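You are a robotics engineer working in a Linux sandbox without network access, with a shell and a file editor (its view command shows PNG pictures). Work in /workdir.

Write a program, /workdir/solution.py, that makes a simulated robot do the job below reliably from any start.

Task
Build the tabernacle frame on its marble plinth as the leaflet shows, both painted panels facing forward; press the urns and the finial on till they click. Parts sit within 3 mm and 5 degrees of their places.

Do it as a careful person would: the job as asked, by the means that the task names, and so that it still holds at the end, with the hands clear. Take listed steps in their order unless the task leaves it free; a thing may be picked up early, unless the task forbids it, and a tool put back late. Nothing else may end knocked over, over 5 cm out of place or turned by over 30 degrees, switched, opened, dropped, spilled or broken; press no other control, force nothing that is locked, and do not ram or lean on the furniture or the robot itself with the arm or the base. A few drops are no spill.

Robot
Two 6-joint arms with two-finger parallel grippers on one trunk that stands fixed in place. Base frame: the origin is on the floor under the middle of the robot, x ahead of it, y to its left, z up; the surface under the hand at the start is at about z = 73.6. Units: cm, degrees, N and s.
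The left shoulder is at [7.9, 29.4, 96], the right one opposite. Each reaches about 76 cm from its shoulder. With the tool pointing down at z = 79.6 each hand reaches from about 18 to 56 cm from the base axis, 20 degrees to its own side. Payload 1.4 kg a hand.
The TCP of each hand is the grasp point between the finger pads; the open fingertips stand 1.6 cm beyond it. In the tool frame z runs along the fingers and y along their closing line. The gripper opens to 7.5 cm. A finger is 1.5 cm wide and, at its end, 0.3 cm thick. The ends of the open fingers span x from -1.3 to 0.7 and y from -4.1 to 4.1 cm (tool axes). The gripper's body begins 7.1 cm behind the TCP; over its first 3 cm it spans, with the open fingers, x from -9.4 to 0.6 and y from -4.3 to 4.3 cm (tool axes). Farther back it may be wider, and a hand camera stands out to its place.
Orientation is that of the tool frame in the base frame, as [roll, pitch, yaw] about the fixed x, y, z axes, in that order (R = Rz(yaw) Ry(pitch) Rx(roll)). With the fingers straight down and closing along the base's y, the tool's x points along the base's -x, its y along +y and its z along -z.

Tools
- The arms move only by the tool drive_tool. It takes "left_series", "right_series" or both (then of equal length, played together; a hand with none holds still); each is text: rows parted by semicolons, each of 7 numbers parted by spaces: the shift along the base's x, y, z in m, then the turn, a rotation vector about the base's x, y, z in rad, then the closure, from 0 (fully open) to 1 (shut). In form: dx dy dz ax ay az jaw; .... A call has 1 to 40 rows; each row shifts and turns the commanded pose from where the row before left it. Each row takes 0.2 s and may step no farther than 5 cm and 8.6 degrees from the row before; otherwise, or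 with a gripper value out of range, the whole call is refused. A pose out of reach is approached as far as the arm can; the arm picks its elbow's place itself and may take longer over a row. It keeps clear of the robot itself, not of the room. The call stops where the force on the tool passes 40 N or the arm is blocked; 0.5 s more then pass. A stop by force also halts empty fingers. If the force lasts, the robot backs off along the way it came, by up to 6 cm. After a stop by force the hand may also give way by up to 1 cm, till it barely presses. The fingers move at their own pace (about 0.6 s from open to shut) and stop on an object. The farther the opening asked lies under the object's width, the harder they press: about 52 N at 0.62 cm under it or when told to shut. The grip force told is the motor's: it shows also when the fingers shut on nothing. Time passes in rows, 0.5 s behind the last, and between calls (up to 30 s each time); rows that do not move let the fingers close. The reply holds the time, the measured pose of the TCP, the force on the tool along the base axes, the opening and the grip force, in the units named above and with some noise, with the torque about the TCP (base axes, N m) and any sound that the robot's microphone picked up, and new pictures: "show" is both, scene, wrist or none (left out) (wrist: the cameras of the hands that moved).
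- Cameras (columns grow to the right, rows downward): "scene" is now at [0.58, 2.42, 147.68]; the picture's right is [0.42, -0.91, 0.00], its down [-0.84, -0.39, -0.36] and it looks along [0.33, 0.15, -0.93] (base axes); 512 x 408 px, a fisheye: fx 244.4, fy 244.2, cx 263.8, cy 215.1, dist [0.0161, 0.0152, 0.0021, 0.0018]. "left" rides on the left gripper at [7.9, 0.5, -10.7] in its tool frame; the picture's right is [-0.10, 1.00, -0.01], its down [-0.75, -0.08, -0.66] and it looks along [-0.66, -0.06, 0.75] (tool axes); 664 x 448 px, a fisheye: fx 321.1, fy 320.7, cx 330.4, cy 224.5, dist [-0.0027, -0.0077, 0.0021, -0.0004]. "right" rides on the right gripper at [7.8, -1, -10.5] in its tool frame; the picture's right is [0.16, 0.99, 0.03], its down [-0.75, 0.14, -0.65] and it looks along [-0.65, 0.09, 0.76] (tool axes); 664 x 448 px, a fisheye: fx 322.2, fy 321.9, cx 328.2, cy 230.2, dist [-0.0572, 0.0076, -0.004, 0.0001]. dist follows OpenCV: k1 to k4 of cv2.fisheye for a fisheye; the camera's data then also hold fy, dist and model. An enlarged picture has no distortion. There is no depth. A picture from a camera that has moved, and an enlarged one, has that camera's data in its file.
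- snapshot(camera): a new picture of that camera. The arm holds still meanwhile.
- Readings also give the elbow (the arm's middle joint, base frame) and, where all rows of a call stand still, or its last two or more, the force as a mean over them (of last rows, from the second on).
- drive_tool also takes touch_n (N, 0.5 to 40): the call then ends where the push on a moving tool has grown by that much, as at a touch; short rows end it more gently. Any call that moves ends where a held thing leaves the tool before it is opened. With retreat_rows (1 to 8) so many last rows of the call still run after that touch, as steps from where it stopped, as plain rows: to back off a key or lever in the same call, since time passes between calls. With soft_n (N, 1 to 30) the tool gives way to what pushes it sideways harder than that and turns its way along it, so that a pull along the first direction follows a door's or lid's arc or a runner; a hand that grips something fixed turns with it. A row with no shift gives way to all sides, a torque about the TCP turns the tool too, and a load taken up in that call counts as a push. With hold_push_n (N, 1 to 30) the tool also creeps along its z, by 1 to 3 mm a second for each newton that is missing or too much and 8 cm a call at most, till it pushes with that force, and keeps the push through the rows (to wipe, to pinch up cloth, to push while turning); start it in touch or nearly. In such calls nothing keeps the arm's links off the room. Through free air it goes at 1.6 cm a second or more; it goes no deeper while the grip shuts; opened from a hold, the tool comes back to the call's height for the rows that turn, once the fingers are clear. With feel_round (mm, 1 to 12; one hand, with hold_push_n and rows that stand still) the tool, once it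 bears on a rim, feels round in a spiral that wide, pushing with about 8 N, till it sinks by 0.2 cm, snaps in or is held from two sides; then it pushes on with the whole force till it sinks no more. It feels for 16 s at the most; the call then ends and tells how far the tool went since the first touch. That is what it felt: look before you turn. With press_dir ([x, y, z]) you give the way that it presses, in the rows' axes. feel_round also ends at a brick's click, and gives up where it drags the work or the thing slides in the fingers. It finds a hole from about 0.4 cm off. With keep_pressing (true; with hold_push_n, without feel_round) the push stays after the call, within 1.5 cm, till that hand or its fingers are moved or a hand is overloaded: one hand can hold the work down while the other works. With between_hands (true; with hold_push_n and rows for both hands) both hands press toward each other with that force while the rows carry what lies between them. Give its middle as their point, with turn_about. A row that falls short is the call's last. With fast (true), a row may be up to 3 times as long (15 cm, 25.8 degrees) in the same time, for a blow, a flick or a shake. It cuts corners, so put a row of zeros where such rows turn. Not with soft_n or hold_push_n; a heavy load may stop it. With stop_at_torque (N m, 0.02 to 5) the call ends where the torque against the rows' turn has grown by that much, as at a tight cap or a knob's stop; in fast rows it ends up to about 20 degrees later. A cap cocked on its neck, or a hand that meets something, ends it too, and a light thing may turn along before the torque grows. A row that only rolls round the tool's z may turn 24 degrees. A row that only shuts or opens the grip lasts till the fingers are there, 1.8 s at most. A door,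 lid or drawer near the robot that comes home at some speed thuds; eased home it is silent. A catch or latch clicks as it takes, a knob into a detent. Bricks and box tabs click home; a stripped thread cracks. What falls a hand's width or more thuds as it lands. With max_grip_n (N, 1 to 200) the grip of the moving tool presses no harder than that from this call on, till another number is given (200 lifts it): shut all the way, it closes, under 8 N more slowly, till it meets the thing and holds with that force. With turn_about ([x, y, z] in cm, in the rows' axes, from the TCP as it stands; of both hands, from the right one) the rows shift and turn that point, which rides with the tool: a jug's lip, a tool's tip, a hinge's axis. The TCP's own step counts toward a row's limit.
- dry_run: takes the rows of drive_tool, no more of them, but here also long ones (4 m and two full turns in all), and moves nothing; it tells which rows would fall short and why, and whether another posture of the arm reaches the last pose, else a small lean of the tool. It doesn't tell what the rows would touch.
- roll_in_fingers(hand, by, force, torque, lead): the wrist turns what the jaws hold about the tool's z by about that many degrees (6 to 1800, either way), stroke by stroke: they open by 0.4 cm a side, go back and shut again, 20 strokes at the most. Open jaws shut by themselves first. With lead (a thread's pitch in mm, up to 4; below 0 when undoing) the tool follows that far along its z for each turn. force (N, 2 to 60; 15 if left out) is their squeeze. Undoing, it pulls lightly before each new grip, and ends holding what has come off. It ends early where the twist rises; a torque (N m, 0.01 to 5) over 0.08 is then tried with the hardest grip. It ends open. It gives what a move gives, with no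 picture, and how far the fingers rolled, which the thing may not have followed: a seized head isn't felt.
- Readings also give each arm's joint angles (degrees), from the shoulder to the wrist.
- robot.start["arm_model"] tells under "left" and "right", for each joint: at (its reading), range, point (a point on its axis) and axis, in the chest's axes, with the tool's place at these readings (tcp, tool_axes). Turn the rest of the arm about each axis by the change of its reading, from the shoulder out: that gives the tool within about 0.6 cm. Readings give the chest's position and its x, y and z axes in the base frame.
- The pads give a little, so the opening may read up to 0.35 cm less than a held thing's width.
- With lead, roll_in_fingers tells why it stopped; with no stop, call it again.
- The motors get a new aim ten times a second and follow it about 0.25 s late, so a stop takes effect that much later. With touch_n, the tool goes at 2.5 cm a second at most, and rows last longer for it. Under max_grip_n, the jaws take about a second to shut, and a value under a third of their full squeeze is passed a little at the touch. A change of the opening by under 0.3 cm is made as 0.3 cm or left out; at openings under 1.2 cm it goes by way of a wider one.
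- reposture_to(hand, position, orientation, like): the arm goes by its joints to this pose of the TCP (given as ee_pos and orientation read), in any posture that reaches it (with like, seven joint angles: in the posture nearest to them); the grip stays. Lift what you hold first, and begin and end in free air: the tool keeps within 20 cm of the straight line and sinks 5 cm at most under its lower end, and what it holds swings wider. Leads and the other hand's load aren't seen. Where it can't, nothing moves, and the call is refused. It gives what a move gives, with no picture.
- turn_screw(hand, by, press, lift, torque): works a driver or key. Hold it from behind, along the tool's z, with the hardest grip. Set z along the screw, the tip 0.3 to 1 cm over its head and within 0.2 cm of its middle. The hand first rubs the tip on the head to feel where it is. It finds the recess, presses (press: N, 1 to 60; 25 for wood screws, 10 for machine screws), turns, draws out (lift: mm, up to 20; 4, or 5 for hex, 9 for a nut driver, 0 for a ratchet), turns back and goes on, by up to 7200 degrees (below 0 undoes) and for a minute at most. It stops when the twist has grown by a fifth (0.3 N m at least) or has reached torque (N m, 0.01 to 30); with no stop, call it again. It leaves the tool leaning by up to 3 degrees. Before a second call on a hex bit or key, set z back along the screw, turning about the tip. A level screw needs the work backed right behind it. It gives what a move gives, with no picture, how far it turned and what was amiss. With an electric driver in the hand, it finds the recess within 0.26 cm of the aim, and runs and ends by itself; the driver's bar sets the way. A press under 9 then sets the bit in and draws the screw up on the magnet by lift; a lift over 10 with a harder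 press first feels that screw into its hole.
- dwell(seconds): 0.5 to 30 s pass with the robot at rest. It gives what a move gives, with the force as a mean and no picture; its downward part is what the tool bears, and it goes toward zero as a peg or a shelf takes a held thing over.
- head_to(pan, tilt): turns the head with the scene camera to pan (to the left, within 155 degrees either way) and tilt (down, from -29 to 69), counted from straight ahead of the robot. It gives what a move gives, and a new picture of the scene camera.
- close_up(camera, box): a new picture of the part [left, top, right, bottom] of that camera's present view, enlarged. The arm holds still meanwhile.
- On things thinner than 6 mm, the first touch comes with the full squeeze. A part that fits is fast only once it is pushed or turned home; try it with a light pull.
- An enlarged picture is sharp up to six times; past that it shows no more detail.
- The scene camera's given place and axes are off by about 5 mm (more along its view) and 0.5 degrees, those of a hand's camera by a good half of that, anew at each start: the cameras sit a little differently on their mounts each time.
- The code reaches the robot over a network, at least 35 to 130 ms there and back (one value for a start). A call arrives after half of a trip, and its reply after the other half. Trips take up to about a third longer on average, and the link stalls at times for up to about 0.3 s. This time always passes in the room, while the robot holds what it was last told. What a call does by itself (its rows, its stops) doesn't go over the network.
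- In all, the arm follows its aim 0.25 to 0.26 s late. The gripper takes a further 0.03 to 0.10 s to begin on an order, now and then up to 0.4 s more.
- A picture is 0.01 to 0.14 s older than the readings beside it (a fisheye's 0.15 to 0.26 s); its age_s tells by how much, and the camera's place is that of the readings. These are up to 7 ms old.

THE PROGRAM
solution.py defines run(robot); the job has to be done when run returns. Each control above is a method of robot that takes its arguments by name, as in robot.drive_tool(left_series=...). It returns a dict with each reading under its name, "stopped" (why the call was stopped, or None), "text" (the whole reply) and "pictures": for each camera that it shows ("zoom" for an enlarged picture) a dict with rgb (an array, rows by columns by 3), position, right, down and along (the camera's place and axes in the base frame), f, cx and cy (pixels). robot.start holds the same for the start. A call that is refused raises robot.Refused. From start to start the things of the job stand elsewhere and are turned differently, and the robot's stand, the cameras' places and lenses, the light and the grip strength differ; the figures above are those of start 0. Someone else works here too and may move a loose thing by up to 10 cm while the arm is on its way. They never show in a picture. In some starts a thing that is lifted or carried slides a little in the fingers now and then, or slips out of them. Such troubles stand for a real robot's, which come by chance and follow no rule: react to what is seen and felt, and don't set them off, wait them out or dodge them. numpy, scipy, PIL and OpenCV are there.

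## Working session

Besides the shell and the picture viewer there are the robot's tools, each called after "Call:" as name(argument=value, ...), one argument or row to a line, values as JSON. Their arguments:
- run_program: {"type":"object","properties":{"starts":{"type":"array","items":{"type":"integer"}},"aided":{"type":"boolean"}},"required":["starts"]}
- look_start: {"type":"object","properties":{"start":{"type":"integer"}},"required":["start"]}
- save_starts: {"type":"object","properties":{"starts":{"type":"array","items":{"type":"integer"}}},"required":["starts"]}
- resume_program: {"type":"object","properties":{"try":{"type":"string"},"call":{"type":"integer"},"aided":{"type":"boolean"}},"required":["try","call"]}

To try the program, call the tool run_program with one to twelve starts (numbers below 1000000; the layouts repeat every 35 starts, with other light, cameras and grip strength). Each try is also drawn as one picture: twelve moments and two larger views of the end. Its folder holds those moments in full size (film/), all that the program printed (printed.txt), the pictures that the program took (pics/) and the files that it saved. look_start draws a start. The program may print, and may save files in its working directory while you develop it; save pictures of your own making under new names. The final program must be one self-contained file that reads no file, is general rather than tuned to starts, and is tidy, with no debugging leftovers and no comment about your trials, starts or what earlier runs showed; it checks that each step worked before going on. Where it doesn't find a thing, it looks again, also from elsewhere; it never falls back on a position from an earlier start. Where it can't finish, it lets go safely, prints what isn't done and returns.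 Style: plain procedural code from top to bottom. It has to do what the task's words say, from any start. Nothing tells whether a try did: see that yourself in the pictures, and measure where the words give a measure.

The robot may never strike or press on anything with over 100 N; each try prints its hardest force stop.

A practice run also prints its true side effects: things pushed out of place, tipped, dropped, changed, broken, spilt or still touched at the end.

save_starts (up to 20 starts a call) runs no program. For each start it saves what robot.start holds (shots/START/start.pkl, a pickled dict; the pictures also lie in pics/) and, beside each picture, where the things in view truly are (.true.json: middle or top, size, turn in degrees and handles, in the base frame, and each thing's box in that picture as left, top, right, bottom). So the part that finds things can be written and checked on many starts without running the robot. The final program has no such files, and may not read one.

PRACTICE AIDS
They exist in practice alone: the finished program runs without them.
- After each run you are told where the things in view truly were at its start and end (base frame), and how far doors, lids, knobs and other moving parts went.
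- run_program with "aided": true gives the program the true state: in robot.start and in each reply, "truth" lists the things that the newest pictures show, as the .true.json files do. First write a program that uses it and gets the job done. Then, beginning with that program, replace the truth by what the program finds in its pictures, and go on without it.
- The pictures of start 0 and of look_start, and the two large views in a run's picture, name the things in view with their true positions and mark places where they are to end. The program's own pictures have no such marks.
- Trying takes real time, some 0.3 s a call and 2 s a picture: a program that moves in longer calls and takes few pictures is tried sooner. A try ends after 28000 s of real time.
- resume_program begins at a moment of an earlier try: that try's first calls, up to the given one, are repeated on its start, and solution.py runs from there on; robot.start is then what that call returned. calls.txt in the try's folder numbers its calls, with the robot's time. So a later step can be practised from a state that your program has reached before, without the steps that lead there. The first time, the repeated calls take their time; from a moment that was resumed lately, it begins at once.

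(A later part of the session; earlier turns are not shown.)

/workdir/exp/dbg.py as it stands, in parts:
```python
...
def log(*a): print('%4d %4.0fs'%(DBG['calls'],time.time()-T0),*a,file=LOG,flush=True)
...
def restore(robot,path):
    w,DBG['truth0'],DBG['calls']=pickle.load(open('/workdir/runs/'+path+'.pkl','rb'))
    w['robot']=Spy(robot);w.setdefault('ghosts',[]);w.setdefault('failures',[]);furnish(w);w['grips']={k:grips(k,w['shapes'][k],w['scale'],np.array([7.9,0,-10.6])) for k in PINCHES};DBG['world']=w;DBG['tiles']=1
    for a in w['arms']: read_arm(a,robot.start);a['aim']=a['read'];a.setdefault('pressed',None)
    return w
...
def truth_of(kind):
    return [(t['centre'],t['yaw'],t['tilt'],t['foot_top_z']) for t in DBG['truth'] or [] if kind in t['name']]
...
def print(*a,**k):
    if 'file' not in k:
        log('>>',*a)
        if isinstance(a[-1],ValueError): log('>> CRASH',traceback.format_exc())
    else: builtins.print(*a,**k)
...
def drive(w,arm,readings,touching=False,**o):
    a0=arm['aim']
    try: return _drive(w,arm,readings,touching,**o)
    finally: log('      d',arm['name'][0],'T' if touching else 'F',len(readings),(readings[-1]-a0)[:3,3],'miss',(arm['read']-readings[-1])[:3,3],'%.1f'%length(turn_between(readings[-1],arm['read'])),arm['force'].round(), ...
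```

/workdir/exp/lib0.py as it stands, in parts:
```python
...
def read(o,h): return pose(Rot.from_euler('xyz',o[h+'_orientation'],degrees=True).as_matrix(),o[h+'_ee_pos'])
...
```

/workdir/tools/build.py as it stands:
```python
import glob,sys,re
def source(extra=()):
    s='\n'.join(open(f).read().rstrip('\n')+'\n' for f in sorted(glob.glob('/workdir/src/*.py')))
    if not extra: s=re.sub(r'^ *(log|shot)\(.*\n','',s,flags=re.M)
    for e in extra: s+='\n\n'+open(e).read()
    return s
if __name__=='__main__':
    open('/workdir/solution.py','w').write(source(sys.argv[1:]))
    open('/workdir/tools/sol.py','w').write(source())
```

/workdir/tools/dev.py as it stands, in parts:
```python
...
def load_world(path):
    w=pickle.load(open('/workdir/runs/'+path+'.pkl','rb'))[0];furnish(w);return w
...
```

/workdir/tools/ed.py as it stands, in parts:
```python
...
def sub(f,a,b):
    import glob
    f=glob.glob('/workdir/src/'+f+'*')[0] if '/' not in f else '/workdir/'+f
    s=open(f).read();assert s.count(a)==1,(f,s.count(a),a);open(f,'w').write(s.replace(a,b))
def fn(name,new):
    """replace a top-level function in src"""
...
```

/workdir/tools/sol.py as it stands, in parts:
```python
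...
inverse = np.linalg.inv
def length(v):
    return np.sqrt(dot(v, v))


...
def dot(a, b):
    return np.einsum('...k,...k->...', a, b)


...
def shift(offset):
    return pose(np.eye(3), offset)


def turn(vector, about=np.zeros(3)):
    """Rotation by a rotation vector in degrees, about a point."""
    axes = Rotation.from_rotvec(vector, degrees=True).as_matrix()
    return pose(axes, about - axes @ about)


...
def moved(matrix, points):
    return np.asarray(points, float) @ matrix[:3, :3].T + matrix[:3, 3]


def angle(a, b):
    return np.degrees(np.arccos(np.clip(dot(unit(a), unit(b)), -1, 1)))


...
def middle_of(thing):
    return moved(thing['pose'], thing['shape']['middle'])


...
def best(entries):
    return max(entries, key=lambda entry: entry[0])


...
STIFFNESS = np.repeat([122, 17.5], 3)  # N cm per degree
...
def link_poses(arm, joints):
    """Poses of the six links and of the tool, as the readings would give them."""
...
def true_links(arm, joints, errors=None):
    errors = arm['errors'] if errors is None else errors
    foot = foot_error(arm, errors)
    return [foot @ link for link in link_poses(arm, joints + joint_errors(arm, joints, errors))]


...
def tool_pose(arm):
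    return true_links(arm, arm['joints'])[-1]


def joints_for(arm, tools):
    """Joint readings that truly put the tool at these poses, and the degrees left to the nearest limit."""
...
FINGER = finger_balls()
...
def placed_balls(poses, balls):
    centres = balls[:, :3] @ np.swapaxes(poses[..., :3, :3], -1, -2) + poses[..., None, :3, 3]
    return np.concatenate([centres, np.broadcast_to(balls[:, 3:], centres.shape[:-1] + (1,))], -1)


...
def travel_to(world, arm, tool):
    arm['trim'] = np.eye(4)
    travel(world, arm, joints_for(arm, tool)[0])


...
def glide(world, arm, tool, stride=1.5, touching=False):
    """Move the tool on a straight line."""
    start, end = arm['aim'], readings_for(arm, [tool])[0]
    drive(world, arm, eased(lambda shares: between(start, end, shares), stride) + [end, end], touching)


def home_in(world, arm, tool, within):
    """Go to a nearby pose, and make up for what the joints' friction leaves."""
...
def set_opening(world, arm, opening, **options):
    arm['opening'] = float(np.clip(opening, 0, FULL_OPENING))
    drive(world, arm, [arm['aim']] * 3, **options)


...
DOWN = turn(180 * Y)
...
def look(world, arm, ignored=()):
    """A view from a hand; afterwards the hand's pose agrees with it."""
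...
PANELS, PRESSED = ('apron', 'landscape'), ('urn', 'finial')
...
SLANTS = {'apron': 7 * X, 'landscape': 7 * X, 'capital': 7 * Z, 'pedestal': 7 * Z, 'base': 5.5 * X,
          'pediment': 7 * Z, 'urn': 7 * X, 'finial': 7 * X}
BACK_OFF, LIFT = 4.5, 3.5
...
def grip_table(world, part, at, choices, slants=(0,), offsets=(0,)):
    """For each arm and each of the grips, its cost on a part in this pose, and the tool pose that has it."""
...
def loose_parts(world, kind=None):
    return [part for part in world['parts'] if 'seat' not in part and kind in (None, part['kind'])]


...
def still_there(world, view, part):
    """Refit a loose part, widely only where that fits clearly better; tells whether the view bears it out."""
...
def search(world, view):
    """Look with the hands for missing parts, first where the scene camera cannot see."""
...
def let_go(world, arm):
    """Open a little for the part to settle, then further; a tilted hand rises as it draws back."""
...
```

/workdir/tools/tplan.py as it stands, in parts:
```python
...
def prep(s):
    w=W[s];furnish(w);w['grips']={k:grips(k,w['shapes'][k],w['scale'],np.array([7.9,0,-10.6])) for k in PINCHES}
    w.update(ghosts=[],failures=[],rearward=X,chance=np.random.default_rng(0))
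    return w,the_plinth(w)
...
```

```bash
cd /workdir && cat src/10_geom.py src/25_kit.py tools/dev.py tools/ed.py exp/dbg.py
```

```text
# ---------------------------------------------------------------- poses

X, Y, Z = np.eye(3)
inverse = np.linalg.inv


def length(v):
    return np.sqrt(dot(v, v))


def unit(v):
    return v / np.maximum(length(v), 1e-12)[..., None]


def dot(a, b):
    return np.einsum('...k,...k->...', a, b)


def pose(axes, position):
    matrix = np.eye(4)
    matrix[:3, :3], matrix[:3, 3] = axes, position
    return matrix


def shift(offset):
    return pose(np.eye(3), offset)


def turn(vector, about=np.zeros(3)):
    """Rotation by a rotation vector in degrees, about a point."""
    axes = Rotation.from_rotvec(vector, degrees=True).as_matrix()
    return pose(axes, about - axes @ about)


def turn_between(start, end):
    return Rotation.from_matrix(end[:3, :3] @ start[:3, :3].T).as_rotvec(degrees=True)


def moved(matrix, points):
    return np.asarray(points, float) @ matrix[:3, :3].T + matrix[:3, 3]


def angle(a, b):
    return np.degrees(np.arccos(np.clip(dot(unit(a), unit(b)), -1, 1)))


def heading(v):
    return np.degrees(np.arctan2(v[..., 1], v[..., 0]))


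def compass(count):
    a = np.arange(count) * 2 * np.pi / count
    return np.stack([np.cos(a), np.sin(a), 0 * a], -1)


def spaced(a, b, step):
    """Points along a segment, none of them on its ends."""
    count = int(length(b - a) / step) + 1
    return a + ((np.arange(count) + 0.5) / count)[:, None] * (b - a)


# ---------------------------------------------------------------- the kit
# Nominal sizes. Each part's origin is the middle of its foot, x runs along the frame, -y is the front.

ENDS = (-1, 1)
SPAN, URN_SPAN, TENON_SPAN, HOLE = 7.5, 8.3, 3.4, 0.44


def peg(foot, top, x=0.0):
    return turned([(0.4, foot), (0.4, top - 0.265), (0.245, top)], PLAIN, x)


def painting(wide, forward, foot, top, paint):
    corners = [(-wide / 2, -forward, foot), (wide / 2, -forward, foot), (wide / 2, -forward, top), (-wide / 2, -forward, top)]
    return piece(patches=marking(corners, -Y, paint)['patches'])


def kit_pieces():
    gable = [(6.4, 0), (6.4, 0.7), (1.05, 3.6), (-1.05, 3.6), (-6.4, 0.7), (-6.4, 0)]
    field = [(4.72, 0.63), (0.3, 2.95), (-0.3, 2.95), (-4.72, 0.63)]
    return {
        'plinth': [block(22, 7.5, 0, 2, MARBLE, 0.05), marking(rectangle(10.94, 0.87, 2), Z)]
        + [block(1.25, 1.25, 2, 3.2, PLAIN, 0.12, end * SPAN) for end in ENDS],
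        'landscape': [block(10.6, 1, 0, 13.1, GOLD, 0.05), painting(9.6, 0.5, 2.5, 12.6, PLAIN),
                      painting(8.6, 0.5, 10.2, 12.2, SKY)],
        'sill': [block(20.6, 5.2, 0, 1.2, GOLD, 0.1), marking(rectangle(10.84, 1.19, 1.2), Z)]
        + [bore(HOLE, 1.2, end * SPAN) for end in ENDS] + [bore(HOLE, 0, end * SPAN, -1) for end in ENDS],
        'cornice': [block(21.4, 5.6, 0, 1, GOLD, 0.1)]
        + [block(0.8, 0.8, 1, 1.8, PLAIN, 0.12, end * TENON_SPAN) for end in ENDS]
        + [bore(HOLE, 1, end * URN_SPAN) for end in ENDS] + [bore(HOLE, 0, end * URN_SPAN, -1) for end in ENDS],
        'frieze': [block(19, 3.8, 0, 2.2, BLUE, 0.1)] + [peg(2.2, 4.1, end * URN_SPAN) for end in ENDS]
        + [bore(HOLE, 0, end * SPAN, -1) for end in ENDS] + [painting(19, end * 1.9, 0, 2.2, PLAIN) for end in ENDS],
        'pediment': [prism([(x, 1.2, z) for x, z in gable], -2.4 * Y, GOLD, 0.08), peg(3.6, 4.5)]
        + [marking([(x, end * 1.21, z) for x, z in field], end * Y, BLUE) for end in ENDS],
        'apron': [block(10.8, 0.8, 0, 3.55, GOLD, 0.05), painting(10.4, 0.4, 0.2, 3.35, BLUE)],
        'column': [turned([(1.06, 0), (0.92, 9.2)], RED), peg(9.2, 11.7), bore(HOLE, 0, up=-1)],
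        'pedestal': [block(3.8, 3.8, 0, 3, BLUE, 0.1), peg(3, 5)]
        + [marking([1.91 * n + 1.5 * Z + 1.15 * v for v in (Z, np.cross(Z, n), -Z, np.cross(n, Z))], n, GOLD)
           for n in compass(4)],
        'capital': [turned([(1.03, 0), (1.03, 0.82)], GOLD), block(3, 3, 0.82, 1.6, GOLD, 0.08),
                    bore(HOLE, 1.6), bore(HOLE, 0, up=-1)],
        'base': [turned([(1.52, 0), (1.52, 0.77), (1.3, 0.91), (1.42, 1.23), (1.28, 1.6)], GOLD), peg(1.6, 2.5),
                 bore(HOLE, 0, up=-1)],
        'urn': [turned([(1.04, 0), (1.04, 0.91), (0.85, 1.2), (1.19, 1.9), (1.19, 2.58), (0.69, 2.89), (0.27, 3.5)],
                       GOLD), bore(0.4, 0, up=-1)],
        'finial': [turned([(0.91, 0), (0.91, 0.97), (1, 1.4), (0.86, 2.09), (0.19, 2.97)], RED), bore(0.4, 0, up=-1)],
    }


# How many there are of each kind, and in how many turns about z it looks the same (0: round).
COUNT = dict(plinth=1, landscape=1, sill=1, cornice=1, frieze=1, pediment=1, apron=1,
             column=2, pedestal=2, capital=2, base=2, urn=2, finial=1)
FOLDS = dict(plinth=2, landscape=1, sill=2, cornice=2, frieze=2, pediment=2, apron=1,
             column=0, pedestal=4, capital=4, base=0, urn=0, finial=0)

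# The turns from upright in which each kind can rest, the likeliest first.
RESTS = dict(plinth=[0 * X], landscape=[0 * X, 90 * X, -90 * X], sill=[0 * X, 180 * X, 90 * X],
             cornice=[0 * X, 90 * X, 162 * X], frieze=[0 * X, 90 * X], pediment=[0 * X, 90 * X],
             apron=[0 * X, 90 * X, -90 * X], column=[0 * X, 91 * Y], pedestal=[0 * X, 90 * Y],
             capital=[0 * X, 180 * Y, 90 * Y], base=[0 * X, 92 * Y, 139 * Y], urn=[86 * Y, 0 * X],
             finial=[86 * Y, 0 * X])

MAT_SIZE, MAT_THICKNESS, MAT_BORDER = np.array([105.7, 53.7]), 0.83, 0.5


def mat_pieces():
    racks = [block(1.31, 0.74, 0, high, PLAIN, 0, x + i * span, y + j * gap)
             for x, y, span, gap, high in ((0, 3.03, 4, 0.84, 1), (32.95, 3.52, 3.8, 0.93, 1.6))
             for i in ENDS for j in ENDS]
    studs = [block(0.6, 0.6, 0, 0.65, PLAIN, 0.15, x, -4.73) for x in (27.47, 34.45)]
    border = marking(rectangle(*MAT_SIZE - 2 * MAT_BORDER, 0), Z)
    return [block(*MAT_SIZE, -MAT_THICKNESS, 0, PLAIN), border], racks + studs


def bulk(*boxes):
    """A shape that only hides and collides, from boxes given by their ranges in x, y and z."""
    return shape([piece([np.array(list(itertools.product(*box)), float) for box in boxes])])


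def furnish(world):
    """Build the shapes at the world's scale, and put the fixtures where the mat is."""
    scale, mat, at = world['scale'], world['mat'], world['mat']['pose']
    world['shapes'] = {kind: shape(pieces, scale) for kind, pieces in kit_pieces().items()}
    for part in world['parts']:
        part['shape'] = world['shapes'][part['kind']]
    mat['shape'], racks = (shape(pieces, scale) for pieces in mat_pieces())
    mat['shape']['edges'] = mat['shape']['edges'][::7]
    world['racks'] = {'shape': racks, 'pose': at}
    wedge = [(x, y, z) for x in (-21.1, 21.1) for y, z in ((-0.2, 0), (16.5, 0), (14.8, 26.6), (16.5, 26.6))]
    world['easel'] = {'shape': shape([piece([np.array(wedge)])]), 'pose': at @ shift(7.2 * scale * Y)}
    crossbar = {'shape': bulk(((-10, 17), (-43, 43), (78, 86.3))), 'pose': np.eye(4)}
    world['fixtures'] = [world['racks'], world['easel'], crossbar]
    world['table'] = {'shape': bulk(((-150, 150), (-45, 90), (-20, -MAT_THICKNESS * scale))), 'pose': at}
    left, rear, right = -MAT_SIZE[0] * scale / 2 - 10, MAT_SIZE[1] * scale / 2 + 4, world['wall'] * scale
    beyond = [((right, 150), (-120, 60), (-20, 150)), ((-100, 100), (rear, 90), (-20, 150)),
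              ((-150, left), (0, 60), (-20, 40)), ((-150, left), (-45, 0), (-20, 4))]
    mast = {'shape': bulk(((-14, 0), (-6, 6), (80, 160)), ((-14, 7), (-9, 9), (138, 160))), 'pose': np.eye(4)}
    world['room'] = [world['table'], mast] + [{'shape': bulk(box), 'pose': at} for box in beyond]


def rescale(world, ratio):
    """Grow the world about the scene camera, which sees no difference."""
    eye = world['scene']['pose'][:3, 3]
    for item in world['parts'] + [world['mat']] + [seen for arm in world['arms'] for seen in arm['sightings']]:
        item['pose'] = shift((ratio - 1) * (item['pose'][:3, 3] - eye)) @ item['pose']
    world['scale'] *= ratio
    furnish(world)


def blockers(world):
    return world['parts'] + world['fixtures'] + [world['mat']]


def beyond_mat(world, points):
    """How far outside the mat's ends and its long sides the points lie."""
    return np.abs(moved(inverse(world['mat']['pose']), points)[..., :2]) - MAT_SIZE * world['scale'] / 2


def settled(world, form, axes, place):
    """The pose of a shape let down with its middle over a place, till it touches the mat or the table."""
    at = pose(axes, place - axes @ form['middle'])
    points = moved(at, np.vstack([form['corners'], form['skin'][:, :3]]))
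    floor = world['mat']['pose'][2, 3] - MAT_THICKNESS * world['scale'] * (beyond_mat(world, points).max(1) > 0)
    return shift((floor - points[:, 2]).max() * Z) @ at
import sys,pickle,os,time,json,glob; sys.path.insert(0,'/workdir/tools')
import build; open('/workdir/tools/sol.py','w').write(build.source())
from sol import *
import sol,lay
np.set_printoptions(precision=2,suppress=True,linewidth=200)
KIND={'marble plinth':'plinth','blue pedestal':'pedestal','column base':'base','red column':'column','column capital':'capital','blue apron panel':'apron','gilt sill':'sill','landscape panel':'landscape','blue frieze':'frieze','gilt cornice':'cornice','gilt pediment':'pediment','gilt urn':'urn','red finial':'finial'}
SC=np.load('/workdir/v/scales.npy')*.9955
PIECES=kit_pieces()
def true_things(truth,s):
    out=[]
    for t in truth:
        if t['tilt'] or t['name'] not in KIND: continue
        k=KIND[t['name']];sh=shape(PIECES[k],SC[s%35])
        out.append(dict(kind=k,shape=sh,pose=shift(t['centre'][:2]+[t['foot_top_z'][0]])@turn(t['yaw']*Z)))
    return out
def rgb_of(view):
    return np.clip(view['rgb']-30,0,255).astype(np.uint8)
def draw(view,things,occ,sc=1):
    im=cv2.resize(rgb_of(view)[...,::-1],None,fx=sc,fy=sc,interpolation=cv2.INTER_CUBIC)
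    for t in things:
        p,_,w,_=seen_contour(view,t,occ)
        for u,k in zip(project(view,p),w): cv2.circle(im,tuple(np.round(((u+.5)*sc-.5)*8).astype(int)),4,(0,255,0) if k>.5 else (255,0,255),-1,cv2.LINE_AA,3)
    return im
def sheet(ims,cols,out='/workdir/v/a.png'):
    h=max(i.shape[0] for i in ims);w=max(i.shape[1] for i in ims)
    M=np.zeros((h*((len(ims)+cols-1)//cols),w*cols,3),np.uint8)
    for k,i in enumerate(ims): M[k//cols*h:k//cols*h+i.shape[0],k%cols*w:k%cols*w+i.shape[1]]=i
    cv2.imwrite(out,M)
def label(im,t): 
    im=np.ascontiguousarray(im);cv2.putText(im,str(t),(3,15),0,.5,(0,0,0),3);cv2.putText(im,str(t),(3,15),0,.5,(0,255,0));return im
def load_world(path):
    w=pickle.load(open('/workdir/runs/'+path+'.pkl','rb'))[0];furnish(w);return w
def load_pic(path):
    p=json.load(open('/workdir/runs/'+path+'.json'));p['rgb']=cv2.imread('/workdir/runs/'+path+'.png')[...,::-1];return p
def pic_at(run,call):
    calls=[l.split() for l in open(f'/workdir/runs/{run}/calls.txt')]
    ids=[int(c[0]) for c in calls if c[3] in('snapshot','close_up','head_to')]
    files=sorted((f for f in glob.glob(f'/workdir/runs/{run}/pics/*.png') if '/000_' not in f),key=lambda f:int(f.split('/')[-1].split('_')[0]))
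    return load_pic(files[ids.index(call)-len(ids)][len('/workdir/runs/'):-4])
def with_grips(w):
    w['grips']={k:grips(k,w['shapes'][k],w['scale'],np.array([7.9,0,-10.6])) for k in PINCHES};return w
def view_at(run,c):
    w=load_world('%s/k%04d'%(run,c));p=pic_at(run,c)
    arm=min(w['arms'],key=lambda a:length((a['read']@a['mount'])[:3,3]-p['position']))
    v=locate_hand(w,arm,p);arm['read']=camera_pose(p)@inverse(arm['mount']);arm['joints']=solve_joints(arm,arm['read'])[0];trim_to(arm,v['camera'])
    return w,arm,v
import re
def sub(f,a,b):
    import glob
    f=glob.glob('/workdir/src/'+f+'*')[0] if '/' not in f else '/workdir/'+f
    s=open(f).read();assert s.count(a)==1,(f,s.count(a),a);open(f,'w').write(s.replace(a,b))
def fn(name,new):
    """replace a top-level function in src"""
    import glob
    for f in glob.glob('/workdir/src/*.py'):
        s=open(f).read();m=re.search(r'^def %s\(.*?(?=\n\n\n|\Z)'%name,s,re.S|re.M)
        if m:
            t=s[:m.start()]+new.strip('\n')+s[m.end():] if new.strip() else s[:m.start()]+s[m.end():].lstrip('\n')
            open(f,'w').write(t.rstrip('\n')+'\n');return
    raise KeyError(name)
# ---- development hooks (not part of the final program)
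import pickle,time,traceback
np.set_printoptions(precision=2,suppress=True,linewidth=200)
LOG=open('log.txt','w');T0=time.time();DBG={'calls':0,'truth':None,'t':0,'world':None}
def log(*a): print('%4d %4.0fs'%(DBG['calls'],time.time()-T0),*a,file=LOG,flush=True)
class Spy:
    def __init__(s,r): s.r=r;s.start=r.start;s.Refused=r.Refused
    def __getattr__(s,n):
        f=getattr(s.r,n)
        def g(**k):
            o=f(**k);DBG['calls']+=1
            if o.get('truth'): DBG['truth']=o['truth']
            if n=='head_to': DBG['truth0']=o.get('truth');DBG['head']=o
            if n=='drive_tool':
                ex=[l for l in o['text'].split('\n') if l and not l.startswith(('t:','left_','right_','chest','head','left joints allow','right joints allow','truth','stops so far'))]
                DBG['text']=[l[:150] for l in o['text'].split('\n') if 'joints allow' in l] if DBG.get('verbose') else ''
                if ex or o['stopped']: log('   !',o['stopped'],[e[:200] for e in ex])
            return o
        return g
def dump(world,name):
    w={k:v for k,v in world.items() if k not in('robot','grips','shapes','fixtures','racks','easel','room','table')};w['overview']={k:v for k,v in w['overview'].items() if k not in('rgb','tones')}
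    ps=w['parts']+[w['mat']];sh=[p.pop('shape') for p in ps]
    pickle.dump((w,DBG.get('truth0') if name[0]=='w' else DBG['truth'],DBG['calls']),open(name+'.pkl','wb'))
    for p,s in zip(ps,sh): p['shape']=s
_locate_hand=locate_hand
def locate_hand(world,arm,picture,ignored=()):
    DBG['world']=world
    if 'grips' in world: dump(world,'k%04d'%DBG['calls'])
    arm['trim']=np.eye(4);q=solve_joints(arm,camera_pose(picture)@inverse(arm['mount']))[0];E=true_links(arm,q)[-1]@true_mount(arm)
    v=_locate_hand(world,arm,picture,ignored)
    log('  look',arm['name'],q.round(),'m%.2f'%v['matched'],'d%.2f a%.2f'%(length(eye_of(v)-E[:3,3]),length(turn_between(E,v['camera']['pose']))))
    return v
_mosaic=mosaic
def mosaic(tiles,*k):
    if 'tiles' not in DBG: DBG['tiles']=1;pickle.dump((DBG['head'],tiles),open('survey.pkl','wb'))
    return _mosaic(tiles,*k)
def restore(robot,path):
    w,DBG['truth0'],DBG['calls']=pickle.load(open('/workdir/runs/'+path+'.pkl','rb'))
    w['robot']=Spy(robot);w.setdefault('ghosts',[]);w.setdefault('failures',[]);furnish(w);w['grips']={k:grips(k,w['shapes'][k],w['scale'],np.array([7.9,0,-10.6])) for k in PINCHES};DBG['world']=w;DBG['tiles']=1
    for a in w['arms']: read_arm(a,robot.start);a['aim']=a['read'];a.setdefault('pressed',None)
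    return w
def shot(view,things,name):
    if isinstance(view,list): return [shot(v,things,name+'_s'*k) for k,v in enumerate(view)]
    im=np.ascontiguousarray(np.clip(view['rgb']-30,0,255).astype(np.uint8)[...,::-1])
    for t in things:
        p,_,w,_=seen_contour(view,t,blockers(DBG['world']))
        for u,k in zip(project(view,p),w): cv2.circle(im,tuple(np.round(u*8).astype(int)),4,(0,255,0) if k>.5 else (255,0,255),-1,cv2.LINE_AA,3)
    cv2.imwrite('o%04d_%s.jpg'%(DBG['calls'],name),im[::-1,::-1] if view['dist'] is not None else im)
_see_held=see_held
def see_held(world,arm,view,*a):
    p=arm['held'];h=p['in_hand'];m=-1
    try: m=_see_held(world,arm,view,*a)
    finally: d=p['in_hand']@inverse(h);log('  held',p['kind'],'m%.2f'%m,d[:3,3],turn_between(np.eye(4),d),'w',arm['width'])
    return m
def truth_of(kind):
    return [(t['centre'],t['yaw'],t['tilt'],t['foot_top_z']) for t in DBG['truth'] or [] if kind in t['name']]
_pick_up=pick_up
def pick_up(w,mv):
    log('==',mv['part']['kind'],'%.0f'%mv['cost'],mv['arm']['name'],mv['final'],'w%.1f tilt %.0f %.0f'%(mv['width'],angle(mv['tool'][:3,2],-Z),angle((mv['place']@mv['grip'])[:3,2],-Z)));return _pick_up(w,mv)
_advance=advance
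def advance(w,seat):
    dump(w,'w%04d'%DBG['calls']);log('dump',seat[0]);return _advance(w,seat)
import builtins
def print(*a,**k):
    if 'file' not in k:
        log('>>',*a)
        if isinstance(a[-1],ValueError): log('>> CRASH',traceback.format_exc())
    else: builtins.print(*a,**k)
_find_parts=find_parts
def find_parts(w,view):
    n=len(w['parts']);m=missing_kinds(w);_find_parts(w,view)
    log('  find',m if len(m)<6 else len(m),[(p['kind'],round(float(p['score']),2),round(angle(p['pose'][:3,2],Z))) for p in w['parts'][n:]][-6:],'missing',missing_kinds(w));shot(view,w['parts'],'find')
_press_home=press_home
def press_home(w,p):
    dump(w,'w%04d'%DBG['calls']);log('dump press',p['kind']);return _press_home(w,p)
_drive=drive
def drive(w,arm,readings,touching=False,**o):
    a0=arm['aim']
    try: return _drive(w,arm,readings,touching,**o)
    finally: log('      d',arm['name'][0],'T' if touching else 'F',len(readings),(readings[-1]-a0)[:3,3],'miss',(arm['read']-readings[-1])[:3,3],'%.1f'%length(turn_between(readings[-1],arm['read'])),arm['force'].round(),arm['joints'].round(),DBG.get('text',''))
```

```bash
cd /workdir/tools && cat > slants.py <<'EOF'
# slants.py RUN... : slant of each panel pick and how the lift went
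from dev import *
for r in sys.argv[1:]:
  for d in sorted(glob.glob('/workdir/runs/%s_start*'%r)):
    if not os.path.exists(d+'/log.txt'): continue
    L=open(d+'/log.txt').read().split('\n')
    for i,l in enumerate(L):
        m=re.search('== (apron|landscape) .* (left|right)',l)
        if not m: continue
        looks=[];out=[];closed=False
        for x in L[i+1:i+30]:
            if ' look ' in x and not closed: looks.append(int(x[:4]))
            if ' F 3 [0. 0. 0.]' in x:
                if closed: closed=2
                else: closed=True
            elif closed is True and ' d ' in x:
                v=re.findall(r'\[([^\]]*)\]',x);out.append('%s/%s'%(v[1].split()[2],v[2].split()[2]))
            if ' held ' in x: out.append(x.split()[4]+' w'+x.split()[-1]);break
            if '>>' in x: out.append(x[11:50]);break
        try: w=load_world(d[len('/workdir/runs/'):]+'/k%04d'%looks[-1])
        except Exception as e: continue
        arm=w['arms'][m[2]=='right'];p=[p for p in w['parts'] if p['kind']==m[1]]
        if not p: continue
        t=inverse(p[0]['pose'])@tool_pose(arm);y=t[:3,1]
        inrack=min(length(moved(inverse(w['mat']['pose']),p[0]['pose'][:3,3])[:2]/w['scale']-c) for c in ([0,3.03],[32.95,3.52]))<1
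        lean,yaw=np.degrees(np.arcsin(abs(y[2]))),np.degrees(np.arcsin(abs(y[0])))
        if inrack and lean>3: print(d[-11:],m[1][:5],'lean %2.0f yaw %2.0f'%(lean,yaw),t[[0,2],3].round(1),'slope %2.0f'%angle(t[:3,2],-Z),*out)
EOF
python slants.py 028 029 030 031 032 033 034 035
```

```text
/028_start6 apron lean 12 yaw  0 [-0.2  3.7] slope 12 -3.18/-9. 2.71/-0. 0.2/-0. the wup
/029_start6 apron lean 13 yaw  0 [-0.1  3.5] slope 13 -0.78/-2. m0.94 w0.7
031_start11 lands lean  7 yaw  0 [ 0.2 11.8] slope 51 -1.59/-2. 0.15/-3. m1.03 w0.9
031_start13 apron lean  7 yaw  0 [1.  3.3] slope 41 -0.08/-1. m1.00 w0.68
/031_start8 apron lean  7 yaw  0 [0.4 2.9] slope 41 -0.68/-2. m0.81 w0.7
/031_start9 apron lean  7 yaw  0 [0.9 3.3] slope 41 -0.69/-2. m0.99 w0.67
032_start15 apron lean 21 yaw  0 [-0.1  3.5] slope 21 in wone']
032_start15 apron lean 14 yaw  0 [0.3 3.4] slope 17 -0.65/-1. m0.92 w0.68
032_start44 apron lean  7 yaw  0 [0.7 3.2] slope 41 0.27/-0. m0.93 w0.66
033_start20 apron lean 20 yaw  0 [-0.2  3.4] slope 20 in wone']
033_start20 apron lean 14 yaw  0 [0.2 3.1] slope 47 -2.03/-3. -1.17/-6. -0.21/0. the wup
033_start25 apron lean  7 yaw  0 [0.6 3.3] slope 21 -0.53/-1. m0.95 w0.69
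033_start26 apron lean  7 yaw  0 [-0.   3.7] slope  7 -0.28/-2. m0.94 w0.69
033_start27 lands lean  7 yaw  1 [-4.4 11.6] slope 70 -3.06/-5. 2.11/-2. 0.6/-1. m0.99 w0.86
033_start31 apron lean  7 yaw  0 [-1.1  3.2] slope 51 -0.39/-1. m0.98 w0.73
033_start31 lands lean  7 yaw  0 [0.1 8.5] slope  7 -0.74/-2. 0.36/-2. m0.92 w0.9
034_start68 apron lean  7 yaw  0 [0.8 4. ] slope 21 -0.5/-1. m0.99 w0.71
035_start38 apron lean 14 yaw  0 [-0.5  3.6] slope 33 -3.06/-8. -2.71/-13. -0.31/-1. -0./0. the wup
035_start38 apron lean  7 yaw  0 [-0.3  2.7] slope 40 -2.65/-4. in wone']
035_start60 apron lean  6 yaw  1 [0.4 3.4] slope 12 -0.57/-1. m0.96 w0.67
035_start61 apron lean  7 yaw  0 [-0.1  3.6] slope  7 -0.64/-1. m0.96 w0.68
035_start62 lands lean 14 yaw  0 [0.4 8. ] slope 17 -2.21/-5. -0.97/-7. -0.06/-5. m0.52 w1.15
035_start79 apron lean  7 yaw  0 [1.1 3.1] slope 46 -0.48/-1. m0.99 w0.67
```

```bash
cd /workdir/tools && cat > t.py <<'EOF'
from tplan import *
for s in range(35):
    w,pl=prep(s)
    for kind in PANELS:
        c=loose_parts(w,kind)
        if not c: print(s,kind,'unseen');continue
        p=c[0];ww=dict(w,parts=[q for q in w['parts'] if kind=='apron' or q['kind'] not in('apron','pedestal','sill','base','column')])
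        def cost(v,off=(0,)):
            sol.SLANTS[kind]=v
            return (grip_table(ww,p,p['pose'],w['grips'][kind],(-1,1),off)[0]-3+w['grips'][kind][2]).min()
        c0=cost(0*X)
        if c0>6: print(s,kind,middle_of(p).round(),'lean 0,3.5,7,14:',np.array([c0]+[cost(a*X) for a in(3.5,7,14)]).round(),'yaw 3.5,7,14:',np.array([cost(a*Z) for a in(3.5,7,14)]).round(),'lean3.5+yaw 3.5,7',np.array([min(cost(3.5*X+a*Z),cost(3.5*X-a*Z)) for a in(3.5,7)]).round(),flush=True)
EOF
time python t.py; cat ../src/60_arm.py
```

```text
3 apron [61.  1. 77.] lean 0,3.5,7,14: [inf 10.  7.  4.] yaw 3.5,7,14: [10.  9.  3.] lean3.5+yaw 3.5,7 [7. 4.]
6 apron [62. 14. 77.] lean 0,3.5,7,14: [inf inf  5.  2.] yaw 3.5,7,14: [inf  6.  2.] lean3.5+yaw 3.5,7 [6. 2.]
8 apron [61.  5. 77.] lean 0,3.5,7,14: [8. 3. 3. 3.] yaw 3.5,7,14: [4. 3. 2.] lean3.5+yaw 3.5,7 [3. 3.]
9 apron [63. 12. 76.] lean 0,3.5,7,14: [inf inf  6.  2.] yaw 3.5,7,14: [inf  5.  3.] lean3.5+yaw 3.5,7 [7. 3.]
13 apron [61.  8. 77.] lean 0,3.5,7,14: [10.  5.  3.  3.] yaw 3.5,7,14: [4. 3. 2.] lean3.5+yaw 3.5,7 [3. 3.]
15 apron [63. 10. 76.] lean 0,3.5,7,14: [inf inf inf  4.] yaw 3.5,7,14: [inf inf  9.] lean3.5+yaw 3.5,7 [inf inf]
20 apron [62. 10. 76.] lean 0,3.5,7,14: [inf inf inf  2.] yaw 3.5,7,14: [inf inf  3.] lean3.5+yaw 3.5,7 [inf  5.]
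23 apron [66.  9. 76.] lean 0,3.5,7,14: [inf inf inf 11.] yaw 3.5,7,14: [inf inf inf] lean3.5+yaw 3.5,7 [inf inf]
23 landscape [ 69. -22.  81.] lean 0,3.5,7,14: [9. 7. 6. 5.] yaw 3.5,7,14: [7. 5. 4.] lean3.5+yaw 3.5,7 [5. 5.]
26 apron [58. 19. 77.] lean 0,3.5,7,14: [13.  1.  1.  2.] yaw 3.5,7,14: [3. 1. 1.] lean3.5+yaw 3.5,7 [1. 1.]
26 landscape [ 56. -12.  81.] lean 0,3.5,7,14: [10. 10.  8.  5.] yaw 3.5,7,14: [9. 7. 5.] lean3.5+yaw 3.5,7 [7. 5.]
27 landscape [ 61. -16.  81.] lean 0,3.5,7,14: [17. 16. 16.  2.] yaw 3.5,7,14: [14. 13.  4.] lean3.5+yaw 3.5,7 [14. 12.]
30 apron [58.  4. 76.] lean 0,3.5,7,14: [9. 4. 3. 2.] yaw 3.5,7,14: [3. 2. 2.] lean3.5+yaw 3.5,7 [2. 2.]
31 apron [59.  4. 76.] lean 0,3.5,7,14: [14.  7.  4.  3.] yaw 3.5,7,14: [6. 4. 2.] lean3.5+yaw 3.5,7 [3. 3.]
31 landscape [ 58. -28.  81.] lean 0,3.5,7,14: [inf  3.  1.  2.] yaw 3.5,7,14: [inf  5.  1.] lean3.5+yaw 3.5,7 [2. 2.]
33 apron [59. 10. 77.] lean 0,3.5,7,14: [16.  6.  4.  5.] yaw 3.5,7,14: [5. 4. 4.] lean3.5+yaw 3.5,7 [4. 4.]

# ---------------------------------------------------------------- arms
# An arm's true pose differs from its readings. The model of that difference has 22 numbers:
# shift and turn of the foot, six joint offsets, four sags, shift and turn of the camera's mount.
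# What the latest picture shows beyond that model is the trim, which holds till the arm travels on.

ERROR_SPREAD = np.repeat([2.5, 1.5, 3.0, 0.4, 0.3, 0.4], [3, 3, 6, 4, 3, 3])
STIFFNESS = np.repeat([122, 17.5], 3)  # N cm per degree
FULL_OPENING = 7.5


def make_arm(start, name):
    model = start['arm_model'][name]
    real = length(np.array(model['axis'])) > 0.5
    point, axis, at = (np.array(model[key])[real] for key in ('point', 'axis', 'at'))
    tool_axes = np.array(model['tool_axes'])
    upper, fore = point[2] - point[1], point[3] - point[2]
    drop = point[4] - point[3] - dot(point[4] - point[3], axis[4]) * axis[4]
    arm = {'name': name, 'side': np.sign(axis[0][2]), 'limits': np.array(model['range'])[real],
           'foot': np.array([*point[0][:2], point[1][2]]) + start['chest position'],
           'links': [length((point[1] - point[0])[:2]), length(upper), length(fore), length(drop)],
           'crook': at[2] - angle(upper, fore), 'tip': tool_axes @ (model['tcp'] - point[3] - drop),
           'errors': np.zeros(22), 'trim': np.eye(4), 'sightings': [], 'held': None, 'pressed': None,
           'opening': FULL_OPENING, 'grey': np.zeros(2, np.float32)}
    read_arm(arm, start)
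    arm['aim'] = arm['read']
    arm['mount'] = inverse(arm['read']) @ camera_pose(start['pictures'][name])
    return arm


def read_arm(arm, reply):
    name = arm['name']
    axes = Rotation.from_euler('xyz', reply[name + '_orientation'], degrees=True).as_matrix()
    arm['read'] = pose(axes, reply[name + '_ee_pos'])
    arm['joints'] = solve_joints(arm, arm['read'])[0]
    arm['width'] = reply[name + '_grip_width']
    arm['force'] = np.array(reply.get(name + '_mean force', reply[name + '_wrist_force']))
    carry_along(arm)


def carry_along(arm):
    if arm['held']:
        arm['held']['pose'] = tool_pose(arm) @ arm['held']['in_hand']


def hinge(offset, axis, degrees):
    """Poses that shift and then turn about a coordinate axis, one for each angle."""
    matrix = np.tile(shift(offset), np.shape(degrees) + (1, 1))
    i, j = (axis + 1) % 3, (axis + 2) % 3
    matrix[..., i, i] = matrix[..., j, j] = np.cos(np.radians(degrees))
    matrix[..., j, i] = np.sin(np.radians(degrees))
    matrix[..., i, j] = -matrix[..., j, i]
    return matrix


def link_poses(arm, joints):
    """Poses of the six links and of the tool, as the readings would give them."""
    (out, upper, fore, drop), side, q = arm['links'], arm['side'], np.moveaxis(joints, -1, 0)
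    steps = [hinge(arm['foot'], 2, side * q[0]), hinge(out * X, 1, q[1]), hinge(upper * Z, 1, q[2] - arm['crook']),
             hinge(fore * Z, 1, q[3] + arm['crook']), hinge(drop * Z, 0, side * (q[4] - 90)),
             hinge(0 * Z, 2, side * q[5]), shift(arm['tip'])]
    return list(itertools.accumulate(steps, np.matmul))


def solve_joints(arm, tools):
    """Joint angles at which the readings give these tool poses, and the cosine of the elbow's bend."""
    (out, upper, fore, drop), side = arm['links'], arm['side']
    x, z = tools[..., :3, 0], tools[..., :3, 2]
    wrist = tools[..., :3, 3] - tools[..., :3, :3] @ arm['tip'] - arm['foot']
    radial = unit(wrist * [1, 1, 0])
    swing = np.arcsin(np.clip(dot(z, np.cross(Z, radial)), -1, 1))
    pitch = np.pi - np.arctan2(dot(z, radial), -z[..., 2])
    far, high = dot(wrist, radial) - out - drop * np.sin(pitch), wrist[..., 2] - drop * np.cos(pitch)
    stretch = (far ** 2 + high ** 2 - upper ** 2 - fore ** 2) / (2 * upper * fore)
    bend = np.arccos(np.clip(stretch, -1, 1))
    shoulder = np.arctan2(far, high) - np.arctan2(fore * np.sin(bend), upper + fore * np.cos(bend))
    elbow = bend + np.radians(arm['crook'])
    unrolled = radial * np.cos(pitch)[..., None] - Z * np.sin(pitch)[..., None]
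    roll = np.arctan2(dot(np.cross(unrolled, x), z), dot(unrolled, x))
    joints = [side * np.radians(heading(radial)), shoulder, elbow, pitch - shoulder - elbow,
              np.pi / 2 - side * swing, side * roll]
    return np.degrees(np.stack(joints, -1)), stretch


def joint_errors(arm, joints, errors):
    links = link_poses(arm, joints)
    weight = links[5][..., :3, 3] + 4 * links[5][..., :3, 2]
    wrong = np.zeros(np.shape(joints)) + errors[6:12]
    for k, axis, lever in ((1, 1, 30), (2, 1, 30), (3, 1, 12), (4, 0, 12)):
        torque = np.cross(weight - links[k][..., :3, 3], -Z)
        wrong[..., k] += errors[11 + k] * dot(torque, links[k][..., :3, axis]) / lever
    return wrong


def foot_error(arm, errors):
    return arm['trim'] @ shift(errors[:3]) @ turn(errors[3:6], arm['foot'])


def true_links(arm, joints, errors=None):
    errors = arm['errors'] if errors is None else errors
    foot = foot_error(arm, errors)
    return [foot @ link for link in link_poses(arm, joints + joint_errors(arm, joints, errors))]


def true_mount(arm, errors=None):
    errors = arm['errors'] if errors is None else errors
    return arm['mount'] @ shift(errors[16:19]) @ turn(errors[19:22])


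def tool_pose(arm):
    return true_links(arm, arm['joints'])[-1]


def joints_for(arm, tools):
    """Joint readings that truly put the tool at these poses, and the degrees left to the nearest limit."""
    joints, stretch = solve_joints(arm, inverse(foot_error(arm, arm['errors'])) @ tools)
    joints = joints - joint_errors(arm, joints - arm['errors'][6:12], arm['errors'])
    room = np.minimum(joints - arm['limits'][:, 0], arm['limits'][:, 1] - joints).min(-1)
    room = np.minimum(room, joints[..., 2] - arm['crook'] - 8)
    return joints, np.where(stretch < 1, room, -90)


def overdrive(arm, joints, points):
    """Degrees by which the joints' command must lead for each newton that presses down at a point of the hand."""
    torques = [dot(np.cross(points - link[..., :3, 3], -Z), link[..., :3, axis]) * (1 if axis == 1 else arm['side'])
               for link, axis in zip(true_links(arm, joints), (2, 1, 1, 1, 0, 2))]
    return np.stack(torques, -1) / STIFFNESS


def misfits(arm, errors, sightings):
    """How far the model's camera poses lie from those that the pictures gave, in units of their noise.

    Sightings from much the same posture count as one.
    """
    seen, joints, weights = (np.array([s[key] for s in sightings]) for key in ('pose', 'joints', 'weight'))
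    model = true_links(arm, joints, errors)[-1] @ true_mount(arm, errors)
    turns = Rotation.from_matrix(seen[:, :3, :3] @ model[:, :3, :3].transpose(0, 2, 1)).as_rotvec()
    misses = np.einsum('nij,nj->ni', weights, np.hstack([seen[:, :3, 3] - model[:, :3, 3], turns]))
    discount = (1 + dot(misses, misses) / 16) ** 0.3 * np.sqrt((cdist(joints, joints) < 12).sum(1))
    return np.append(misses / discount[:, None], errors / ERROR_SPREAD)


def calibrate(arm):
    arm['trim'] = np.eye(4)
    arm['errors'] = least_squares(lambda errors: misfits(arm, errors, arm['sightings']), arm['errors'],
                                  x_scale=ERROR_SPREAD, ftol=1e-3).x
real	0m22.848s
user	0m24.305s
sys	0m0.367s
```

```bash
cd /workdir && cat > exp/e4.py <<'EOF'
def run(robot):
    w=restore(robot,'035_start38/w0039');arm=w['arms'][1];part=loose_parts(w,'apron')[0]
    top=part['shape']['size'][2]
    def tool_of(lean,yaw,slope,over):
        opts=[]
        for sp,sl,a,b in itertools.product((0,180),(slope,-slope),(lean,-lean),(yaw,-yaw)):
            t=turn(a*X+b*Z)@turn(sp*Z)@turn(sl*Y)@DOWN
            f=placed_balls(turn(sl*Y)@DOWN,FINGER);k=(f[:,2]-f[:,3]).argmin()
            tip=np.array([FINGER[k,0],0,FINGER[k,2]])
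            t=shift([0,0,top-over+f[k,3]])@t@shift(-tip)
            j,r=joints_for(arm,part['pose']@t);opts.append((r,t))
        return best(opts)
    first=True
    for lean,yaw,slope,over,F in COMBOS:
        r,t=tool_of(lean,yaw,slope,over);log('#### lean',lean,'yaw',yaw,'slope',slope,'over',over,'F',F,'room',round(float(r)))
        if r<1: continue
        try:
            arm['opening']=2.8
            travel_to(w,arm,part['pose']@t@shift(-BACK_OFF*Z));still_there(w,look(w,arm),part)
            home_in(w,arm,part['pose']@t@shift(-.4*Z),.4);still_there(w,look(w,arm),part);home_in(w,arm,part['pose']@t,.15)
            t0=tool_pose(arm)
            set_opening(w,arm,0,max_grip_n=F);t1=tool_pose(arm);log('## closed',arm['width'],(t1-t0)[:3,3])
            for up in (.8,1.6,2.4,3.2,4):
                glide(w,arm,shift(up*Z)@t0,.3,touching=True)
                log('## up',up,(tool_pose(arm)-t1)[:3,3],arm['width'],arm['force'].round())
                if (tool_pose(arm)-t1)[2,3]>.45: break
            t2=tool_pose(arm);look(w,arm);log('## truth',truth_of('apron'),'true tool',(tool_pose(arm)-t1)[:3,3])
            glide(w,arm,shift(-.3*Z)@t0,.4,touching=True)
            let_go(w,arm)
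        except Setback as e:
            log('## setback',e);let_go(w,arm)
COMBOS=[(14,0,25,.9,2),(14,0,25,.9,5),(14,0,25,1.6,2),(14,0,25,1.6,5),(21,0,10,.9,2),(21,0,10,1.6,2),(7,0,45,1.0,2),(7,0,45,2.2,2),(3.5,14,45,1.6,2),(3.5,14,45,1.6,5),(7,14,35,1.2,2)]
EOF
python tools/build.py exp/dbg.py exp/e4.py
```

```text
(no output)
```

Call:
resume_program(
  try="035_start38",
  call=39,
  aided=true,
)

```text
start 38: the program ran to its end; ended at 351 s after 129 calls; force stops 0; side effects: the hand isn't clear of tb apron; picture: runs/036_start38/film.png
truly, at the start (base frame, cm): marble plinth middle [48.9, -3.2, 76.4], turned 67.0 degrees; blue pedestal middle [34.5, -9.4, 77.3], turned 120.0 degrees; column base middle [60.6, -15.7, 76.1], turned -152.0 degrees; red column middle [53.9, -25.8, 80.5], turned 53.0 degrees; column capital middle [51.2, -19.7, 75.7], turned 94.0 degrees; blue pedestal middle [34.2, -21.1, 77.3], turned -168.0 degrees; column base middle [38.7, -21.7, 76.1], turned -82.0 degrees; red column middle [57.6, -30.9, 80.5], turned 50.0 degrees; column capital middle [36.6, -35.0, 75.7], turned 173.0 degrees; blue apron panel middle [61.4, 0.9, 76.6], turned 93.0 degrees; gilt sill middle [36.9, 34.2, 75.5], turned 98.0 degrees; landscape panel middle [63.0, -29.7, 81.2], turned 136.0 degrees; blue frieze middle [44.6, 28.3, 76.9], turned 105.0 degrees; gilt cornice middle [51.6, 28.4, 75.7], turned -72.0 degrees; gilt pediment middle [63.6, 27.4, 77.0], turned 67.0 degrees; gilt urn middle [36.1, -1.9, 76.0], turned -79.0 degrees
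truly, at the end (base frame, cm): marble plinth middle [48.9, -3.2, 76.4], turned 67.0 degrees; blue pedestal middle [34.5, -9.4, 77.3], turned 120.0 degrees; column base middle [60.6, -15.7, 76.1], turned -152.0 degrees; red column middle [53.9, -25.8, 80.5], turned 53.0 degrees; column capital middle [51.1, -19.7, 75.7], turned 94.0 degrees; blue pedestal middle [34.2, -21.1, 77.3], turned -168.0 degrees; column base middle [38.7, -21.7, 76.1], turned -82.0 degrees; red column middle [57.6, -30.9, 80.5], turned 50.0 degrees; column capital middle [36.6, -35.0, 75.7], turned 173.0 degrees; blue apron panel middle [61.4, 1.0, 77.2], turned 92.0 degrees; gilt sill middle [36.9, 34.2, 75.5], turned 98.0 degrees; landscape panel middle [63.0, -29.7, 81.2], turned 136.0 degrees; blue frieze middle [44.6, 28.3, 76.9], turned 105.0 degrees; gilt cornice middle [51.6, 28.4, 75.7], turned -72.0 degrees; gilt pediment middle [63.6, 27.4, 77.0], turned 67.0 degrees; gilt urn middle [36.1, -1.9, 76.0], turned -79.0 degrees
```

```bash
cd /workdir && grep -e '##' -e '  ! ' runs/036_start38/log.txt | cut -c1-5,11-150
```

```text
  39  #### lean 14 yaw 0 slope 25 over 0.9 F 2 room 15
  45  ## closed 0.88 [ 0.13  0.05 -0.06]
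  46  ## up 0.8 [ 0.01 -0.05  0.05] 0.88 [ 7.  2. -2.]
  47     ! stopped in row 8 (right hand): the held thing left the tool; the commanded pose is now the measured one ['stopped in row 8 (right hand
  47  ## setback the right arm was stopped in row 8 (right hand): the held thing left the tool; the commanded pose is now the measured one
  51  #### lean 14 yaw 0 slope 25 over 0.9 F 5 room 15
  58  ## closed 0.81 [ 0.07  0.03 -0.27]
  59  ## up 0.8 [ 0.06 -0.    0.14] 0.78 [-0.  0. -3.]
  60  ## up 1.6 [ 0.07 -0.02  0.24] 0.78 [ 2.  1. -4.]
  61  ## up 2.4 [ 0.14 -0.1   0.3 ] 0.78 [ 4.  2. -5.]
  62  ## up 3.2 [ 0.13 -0.16  0.41] 0.75 [ 7.  4. -7.]
  63  ## up 4 [ 0.11 -0.17  0.51] 0.73 [-5. -0. -9.]
  64  ## truth [([61.2, 0.9, 76.8], 93.0, 11, [75.1, 78.6])] true tool [-0.1  -0.12  0.44]
  69  #### lean 14 yaw 0 slope 25 over 1.6 F 2 room 12
  78  ## closed 0.86 [0.5  0.21 0.64]
  79  ## up 0.8 [-0.03 -0.06  0.02] 0.86 [12.  5. -2.]
  80  ## up 1.6 [-0.06 -0.09  0.1 ] 0.86 [10.  4. -4.]
  81  ## up 2.4 [-0.03 -0.1   0.18] 0.83 [ 2.  2. -5.]
  82  ## up 3.2 [ 0.04 -0.24  0.27] 0.83 [ 7.  4. -7.]
  83  ## up 4 [-0.   -0.29  0.4 ] 0.81 [-1.  1. -8.]
  84  ## truth [([61.2, 0.9, 76.8], 93.0, 10, [75.0, 78.5])] true tool [-0.12 -0.16  0.2 ]
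  89  #### lean 14 yaw 0 slope 25 over 1.6 F 5 room 15
  96  ## closed 0.94 [0.41 0.09 0.11]
  97  ## up 0.8 [-0.03 -0.08  0.06] 0.94 [ 3.  2. -2.]
  98  ## up 1.6 [-0.06 -0.09  0.24] 0.91 [ 5.  2. -3.]
  99  ## up 2.4 [-0.09 -0.2   0.51] 0.91 [-1. -0. -4.]
 100  ## truth [([61.3, 0.8, 76.6], 93.0, 8, [74.9, 78.4])] true tool [-0.2  -0.28  0.28]
 105  #### lean 21 yaw 0 slope 10 over 0.9 F 2 room 12
 113  ## closed 0.99 [ 0.03 -0.05 -0.31]
 114  ## up 0.8 [-0.06 -0.03  0.26] 0.96 [ 1.  1. -2.]
 115     ! stopped in row 8 (right hand): the held thing left the tool; the commanded pose is now the measured one ['stopped in row 8 (right hand
 115  ## setback the right arm was stopped in row 8 (right hand): the held thing left the tool; the commanded pose is now the measured one
 119  #### lean 21 yaw 0 slope 10 over 1.6 F 2 room 12
 127  ## closed 1.17 [ 0.14 -0.02 -0.42]
 128  ## up 0.8 [-0.07  0.1   0.09] 1.17 [ 4.  2. -3.]
 129  ## up 1.6 [-0.16 -0.07  0.52] 1.12 [-0. -0. -4.]
 130  ## truth [([61.3, 0.8, 76.6], 93.0, 8, [74.9, 78.4])] true tool [-0.   -0.13  0.56]
 135  #### lean 7 yaw 0 slope 45 over 1.0 F 2 room -90
 135  #### lean 7 yaw 0 slope 45 over 2.2 F 2 room -90
 135  #### lean 3.5 yaw 14 slope 45 over 1.6 F 2 room 22
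 143  ## closed 1.35 [-0.   -0.03 -0.44]
 144  ## up 0.8 [ 0.02 -0.    0.14] 1.35 [ 3.  1. -3.]
 145  ## up 1.6 [-0.    0.03  0.41] 1.33 [ 2.  1. -4.]
 146  ## up 2.4 [-0.13  0.05  1.55] 1.14 [ 6.  2. -3.]
 147  ## truth [([61.1, 1.0, 77.5], 90.0, 10, [75.1, 79.8])] true tool [-0.37  0.1   1.44]
 152  #### lean 3.5 yaw 14 slope 45 over 1.6 F 5 room 18
 160  ## closed 1.38 [-0.17 -0.06 -0.42]
 161  ## up 0.8 [ 0.07 -0.01  0.14] 1.38 [-3. -2. -2.]
 162  ## up 1.6 [0.17 0.06 0.31] 1.38 [ 1.  0. -4.]
 163  ## up 2.4 [0.2  0.05 0.68] 1.38 [-2. -0. -4.]
 164  ## truth [([61.1, 1.1, 77.4], 91.0, 11, [74.9, 80.0])] true tool [-0.28 -0.01  0.43]
 164  ## setback the right arm cannot reach that far
 168  #### lean 7 yaw 14 slope 35 over 1.2 F 2 room -4
```

```bash
cd /workdir/tools && cat > e.py <<'EOF'
from ed import *
fn('overdrive','''
def overdrive(arm, joints, points, force=-Z):
    """Degrees by which the joints' command must lead for a point of the hand to exert a force."""
    torques = [dot(np.cross(points - link[..., :3, 3], force), link[..., :3, axis]) * (1 if axis == 1 else arm['side'])
               for link, axis in zip(true_links(arm, joints), (2, 1, 1, 1, 0, 2))]
    return np.stack(torques, -1) / STIFFNESS
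''')
sub('exp/e4.py','''            for up in (.8,1.6,2.4,3.2,4):
                glide(w,arm,shift(up*Z)@t0,.3,touching=True)
''','''            n=part['pose'][:3,1];n=n*np.sign(n@t0[:3,2]);q0=arm['joints'];od=overdrive(arm,q0,t0[:3,3],Z+bias*n)
            for up in (1,2,2.7,3.4,4.1,4.8,5.5):
                drive(w,arm,link_poses(arm,q0+np.array([up-.5,up-.25,up,up,up])[:,None]*od)[-1],True)
                log('## lead',(arm['aim']-arm['read'])[:3,3])
''')
sub('exp/e4.py','slope,over,F in COMBOS','slope,over,F,bias in COMBOS')
sub('exp/e4.py',"'F',F,","'F',F,'bias',bias,")
s=open('/workdir/exp/e4.py').read();s=s[:s.index('COMBOS=[')]+'COMBOS=[(14,0,25,1.6,5,0),(14,0,25,1.6,5,.3),(14,0,25,1.6,5,.6),(21,0,10,1.6,5,.3),(21,0,10,1.6,5,.6),(14,0,35,2.2,5,.3),(14,0,35,2.2,5,.6),(14,0,25,1.6,10,.6),(10,0,35,1.8,5,.3)]\n'
open('/workdir/exp/e4.py','w').write(s)
EOF
python e.py && cd .. && python tools/build.py exp/dbg.py exp/e4.py
```

```text
(no output)
```

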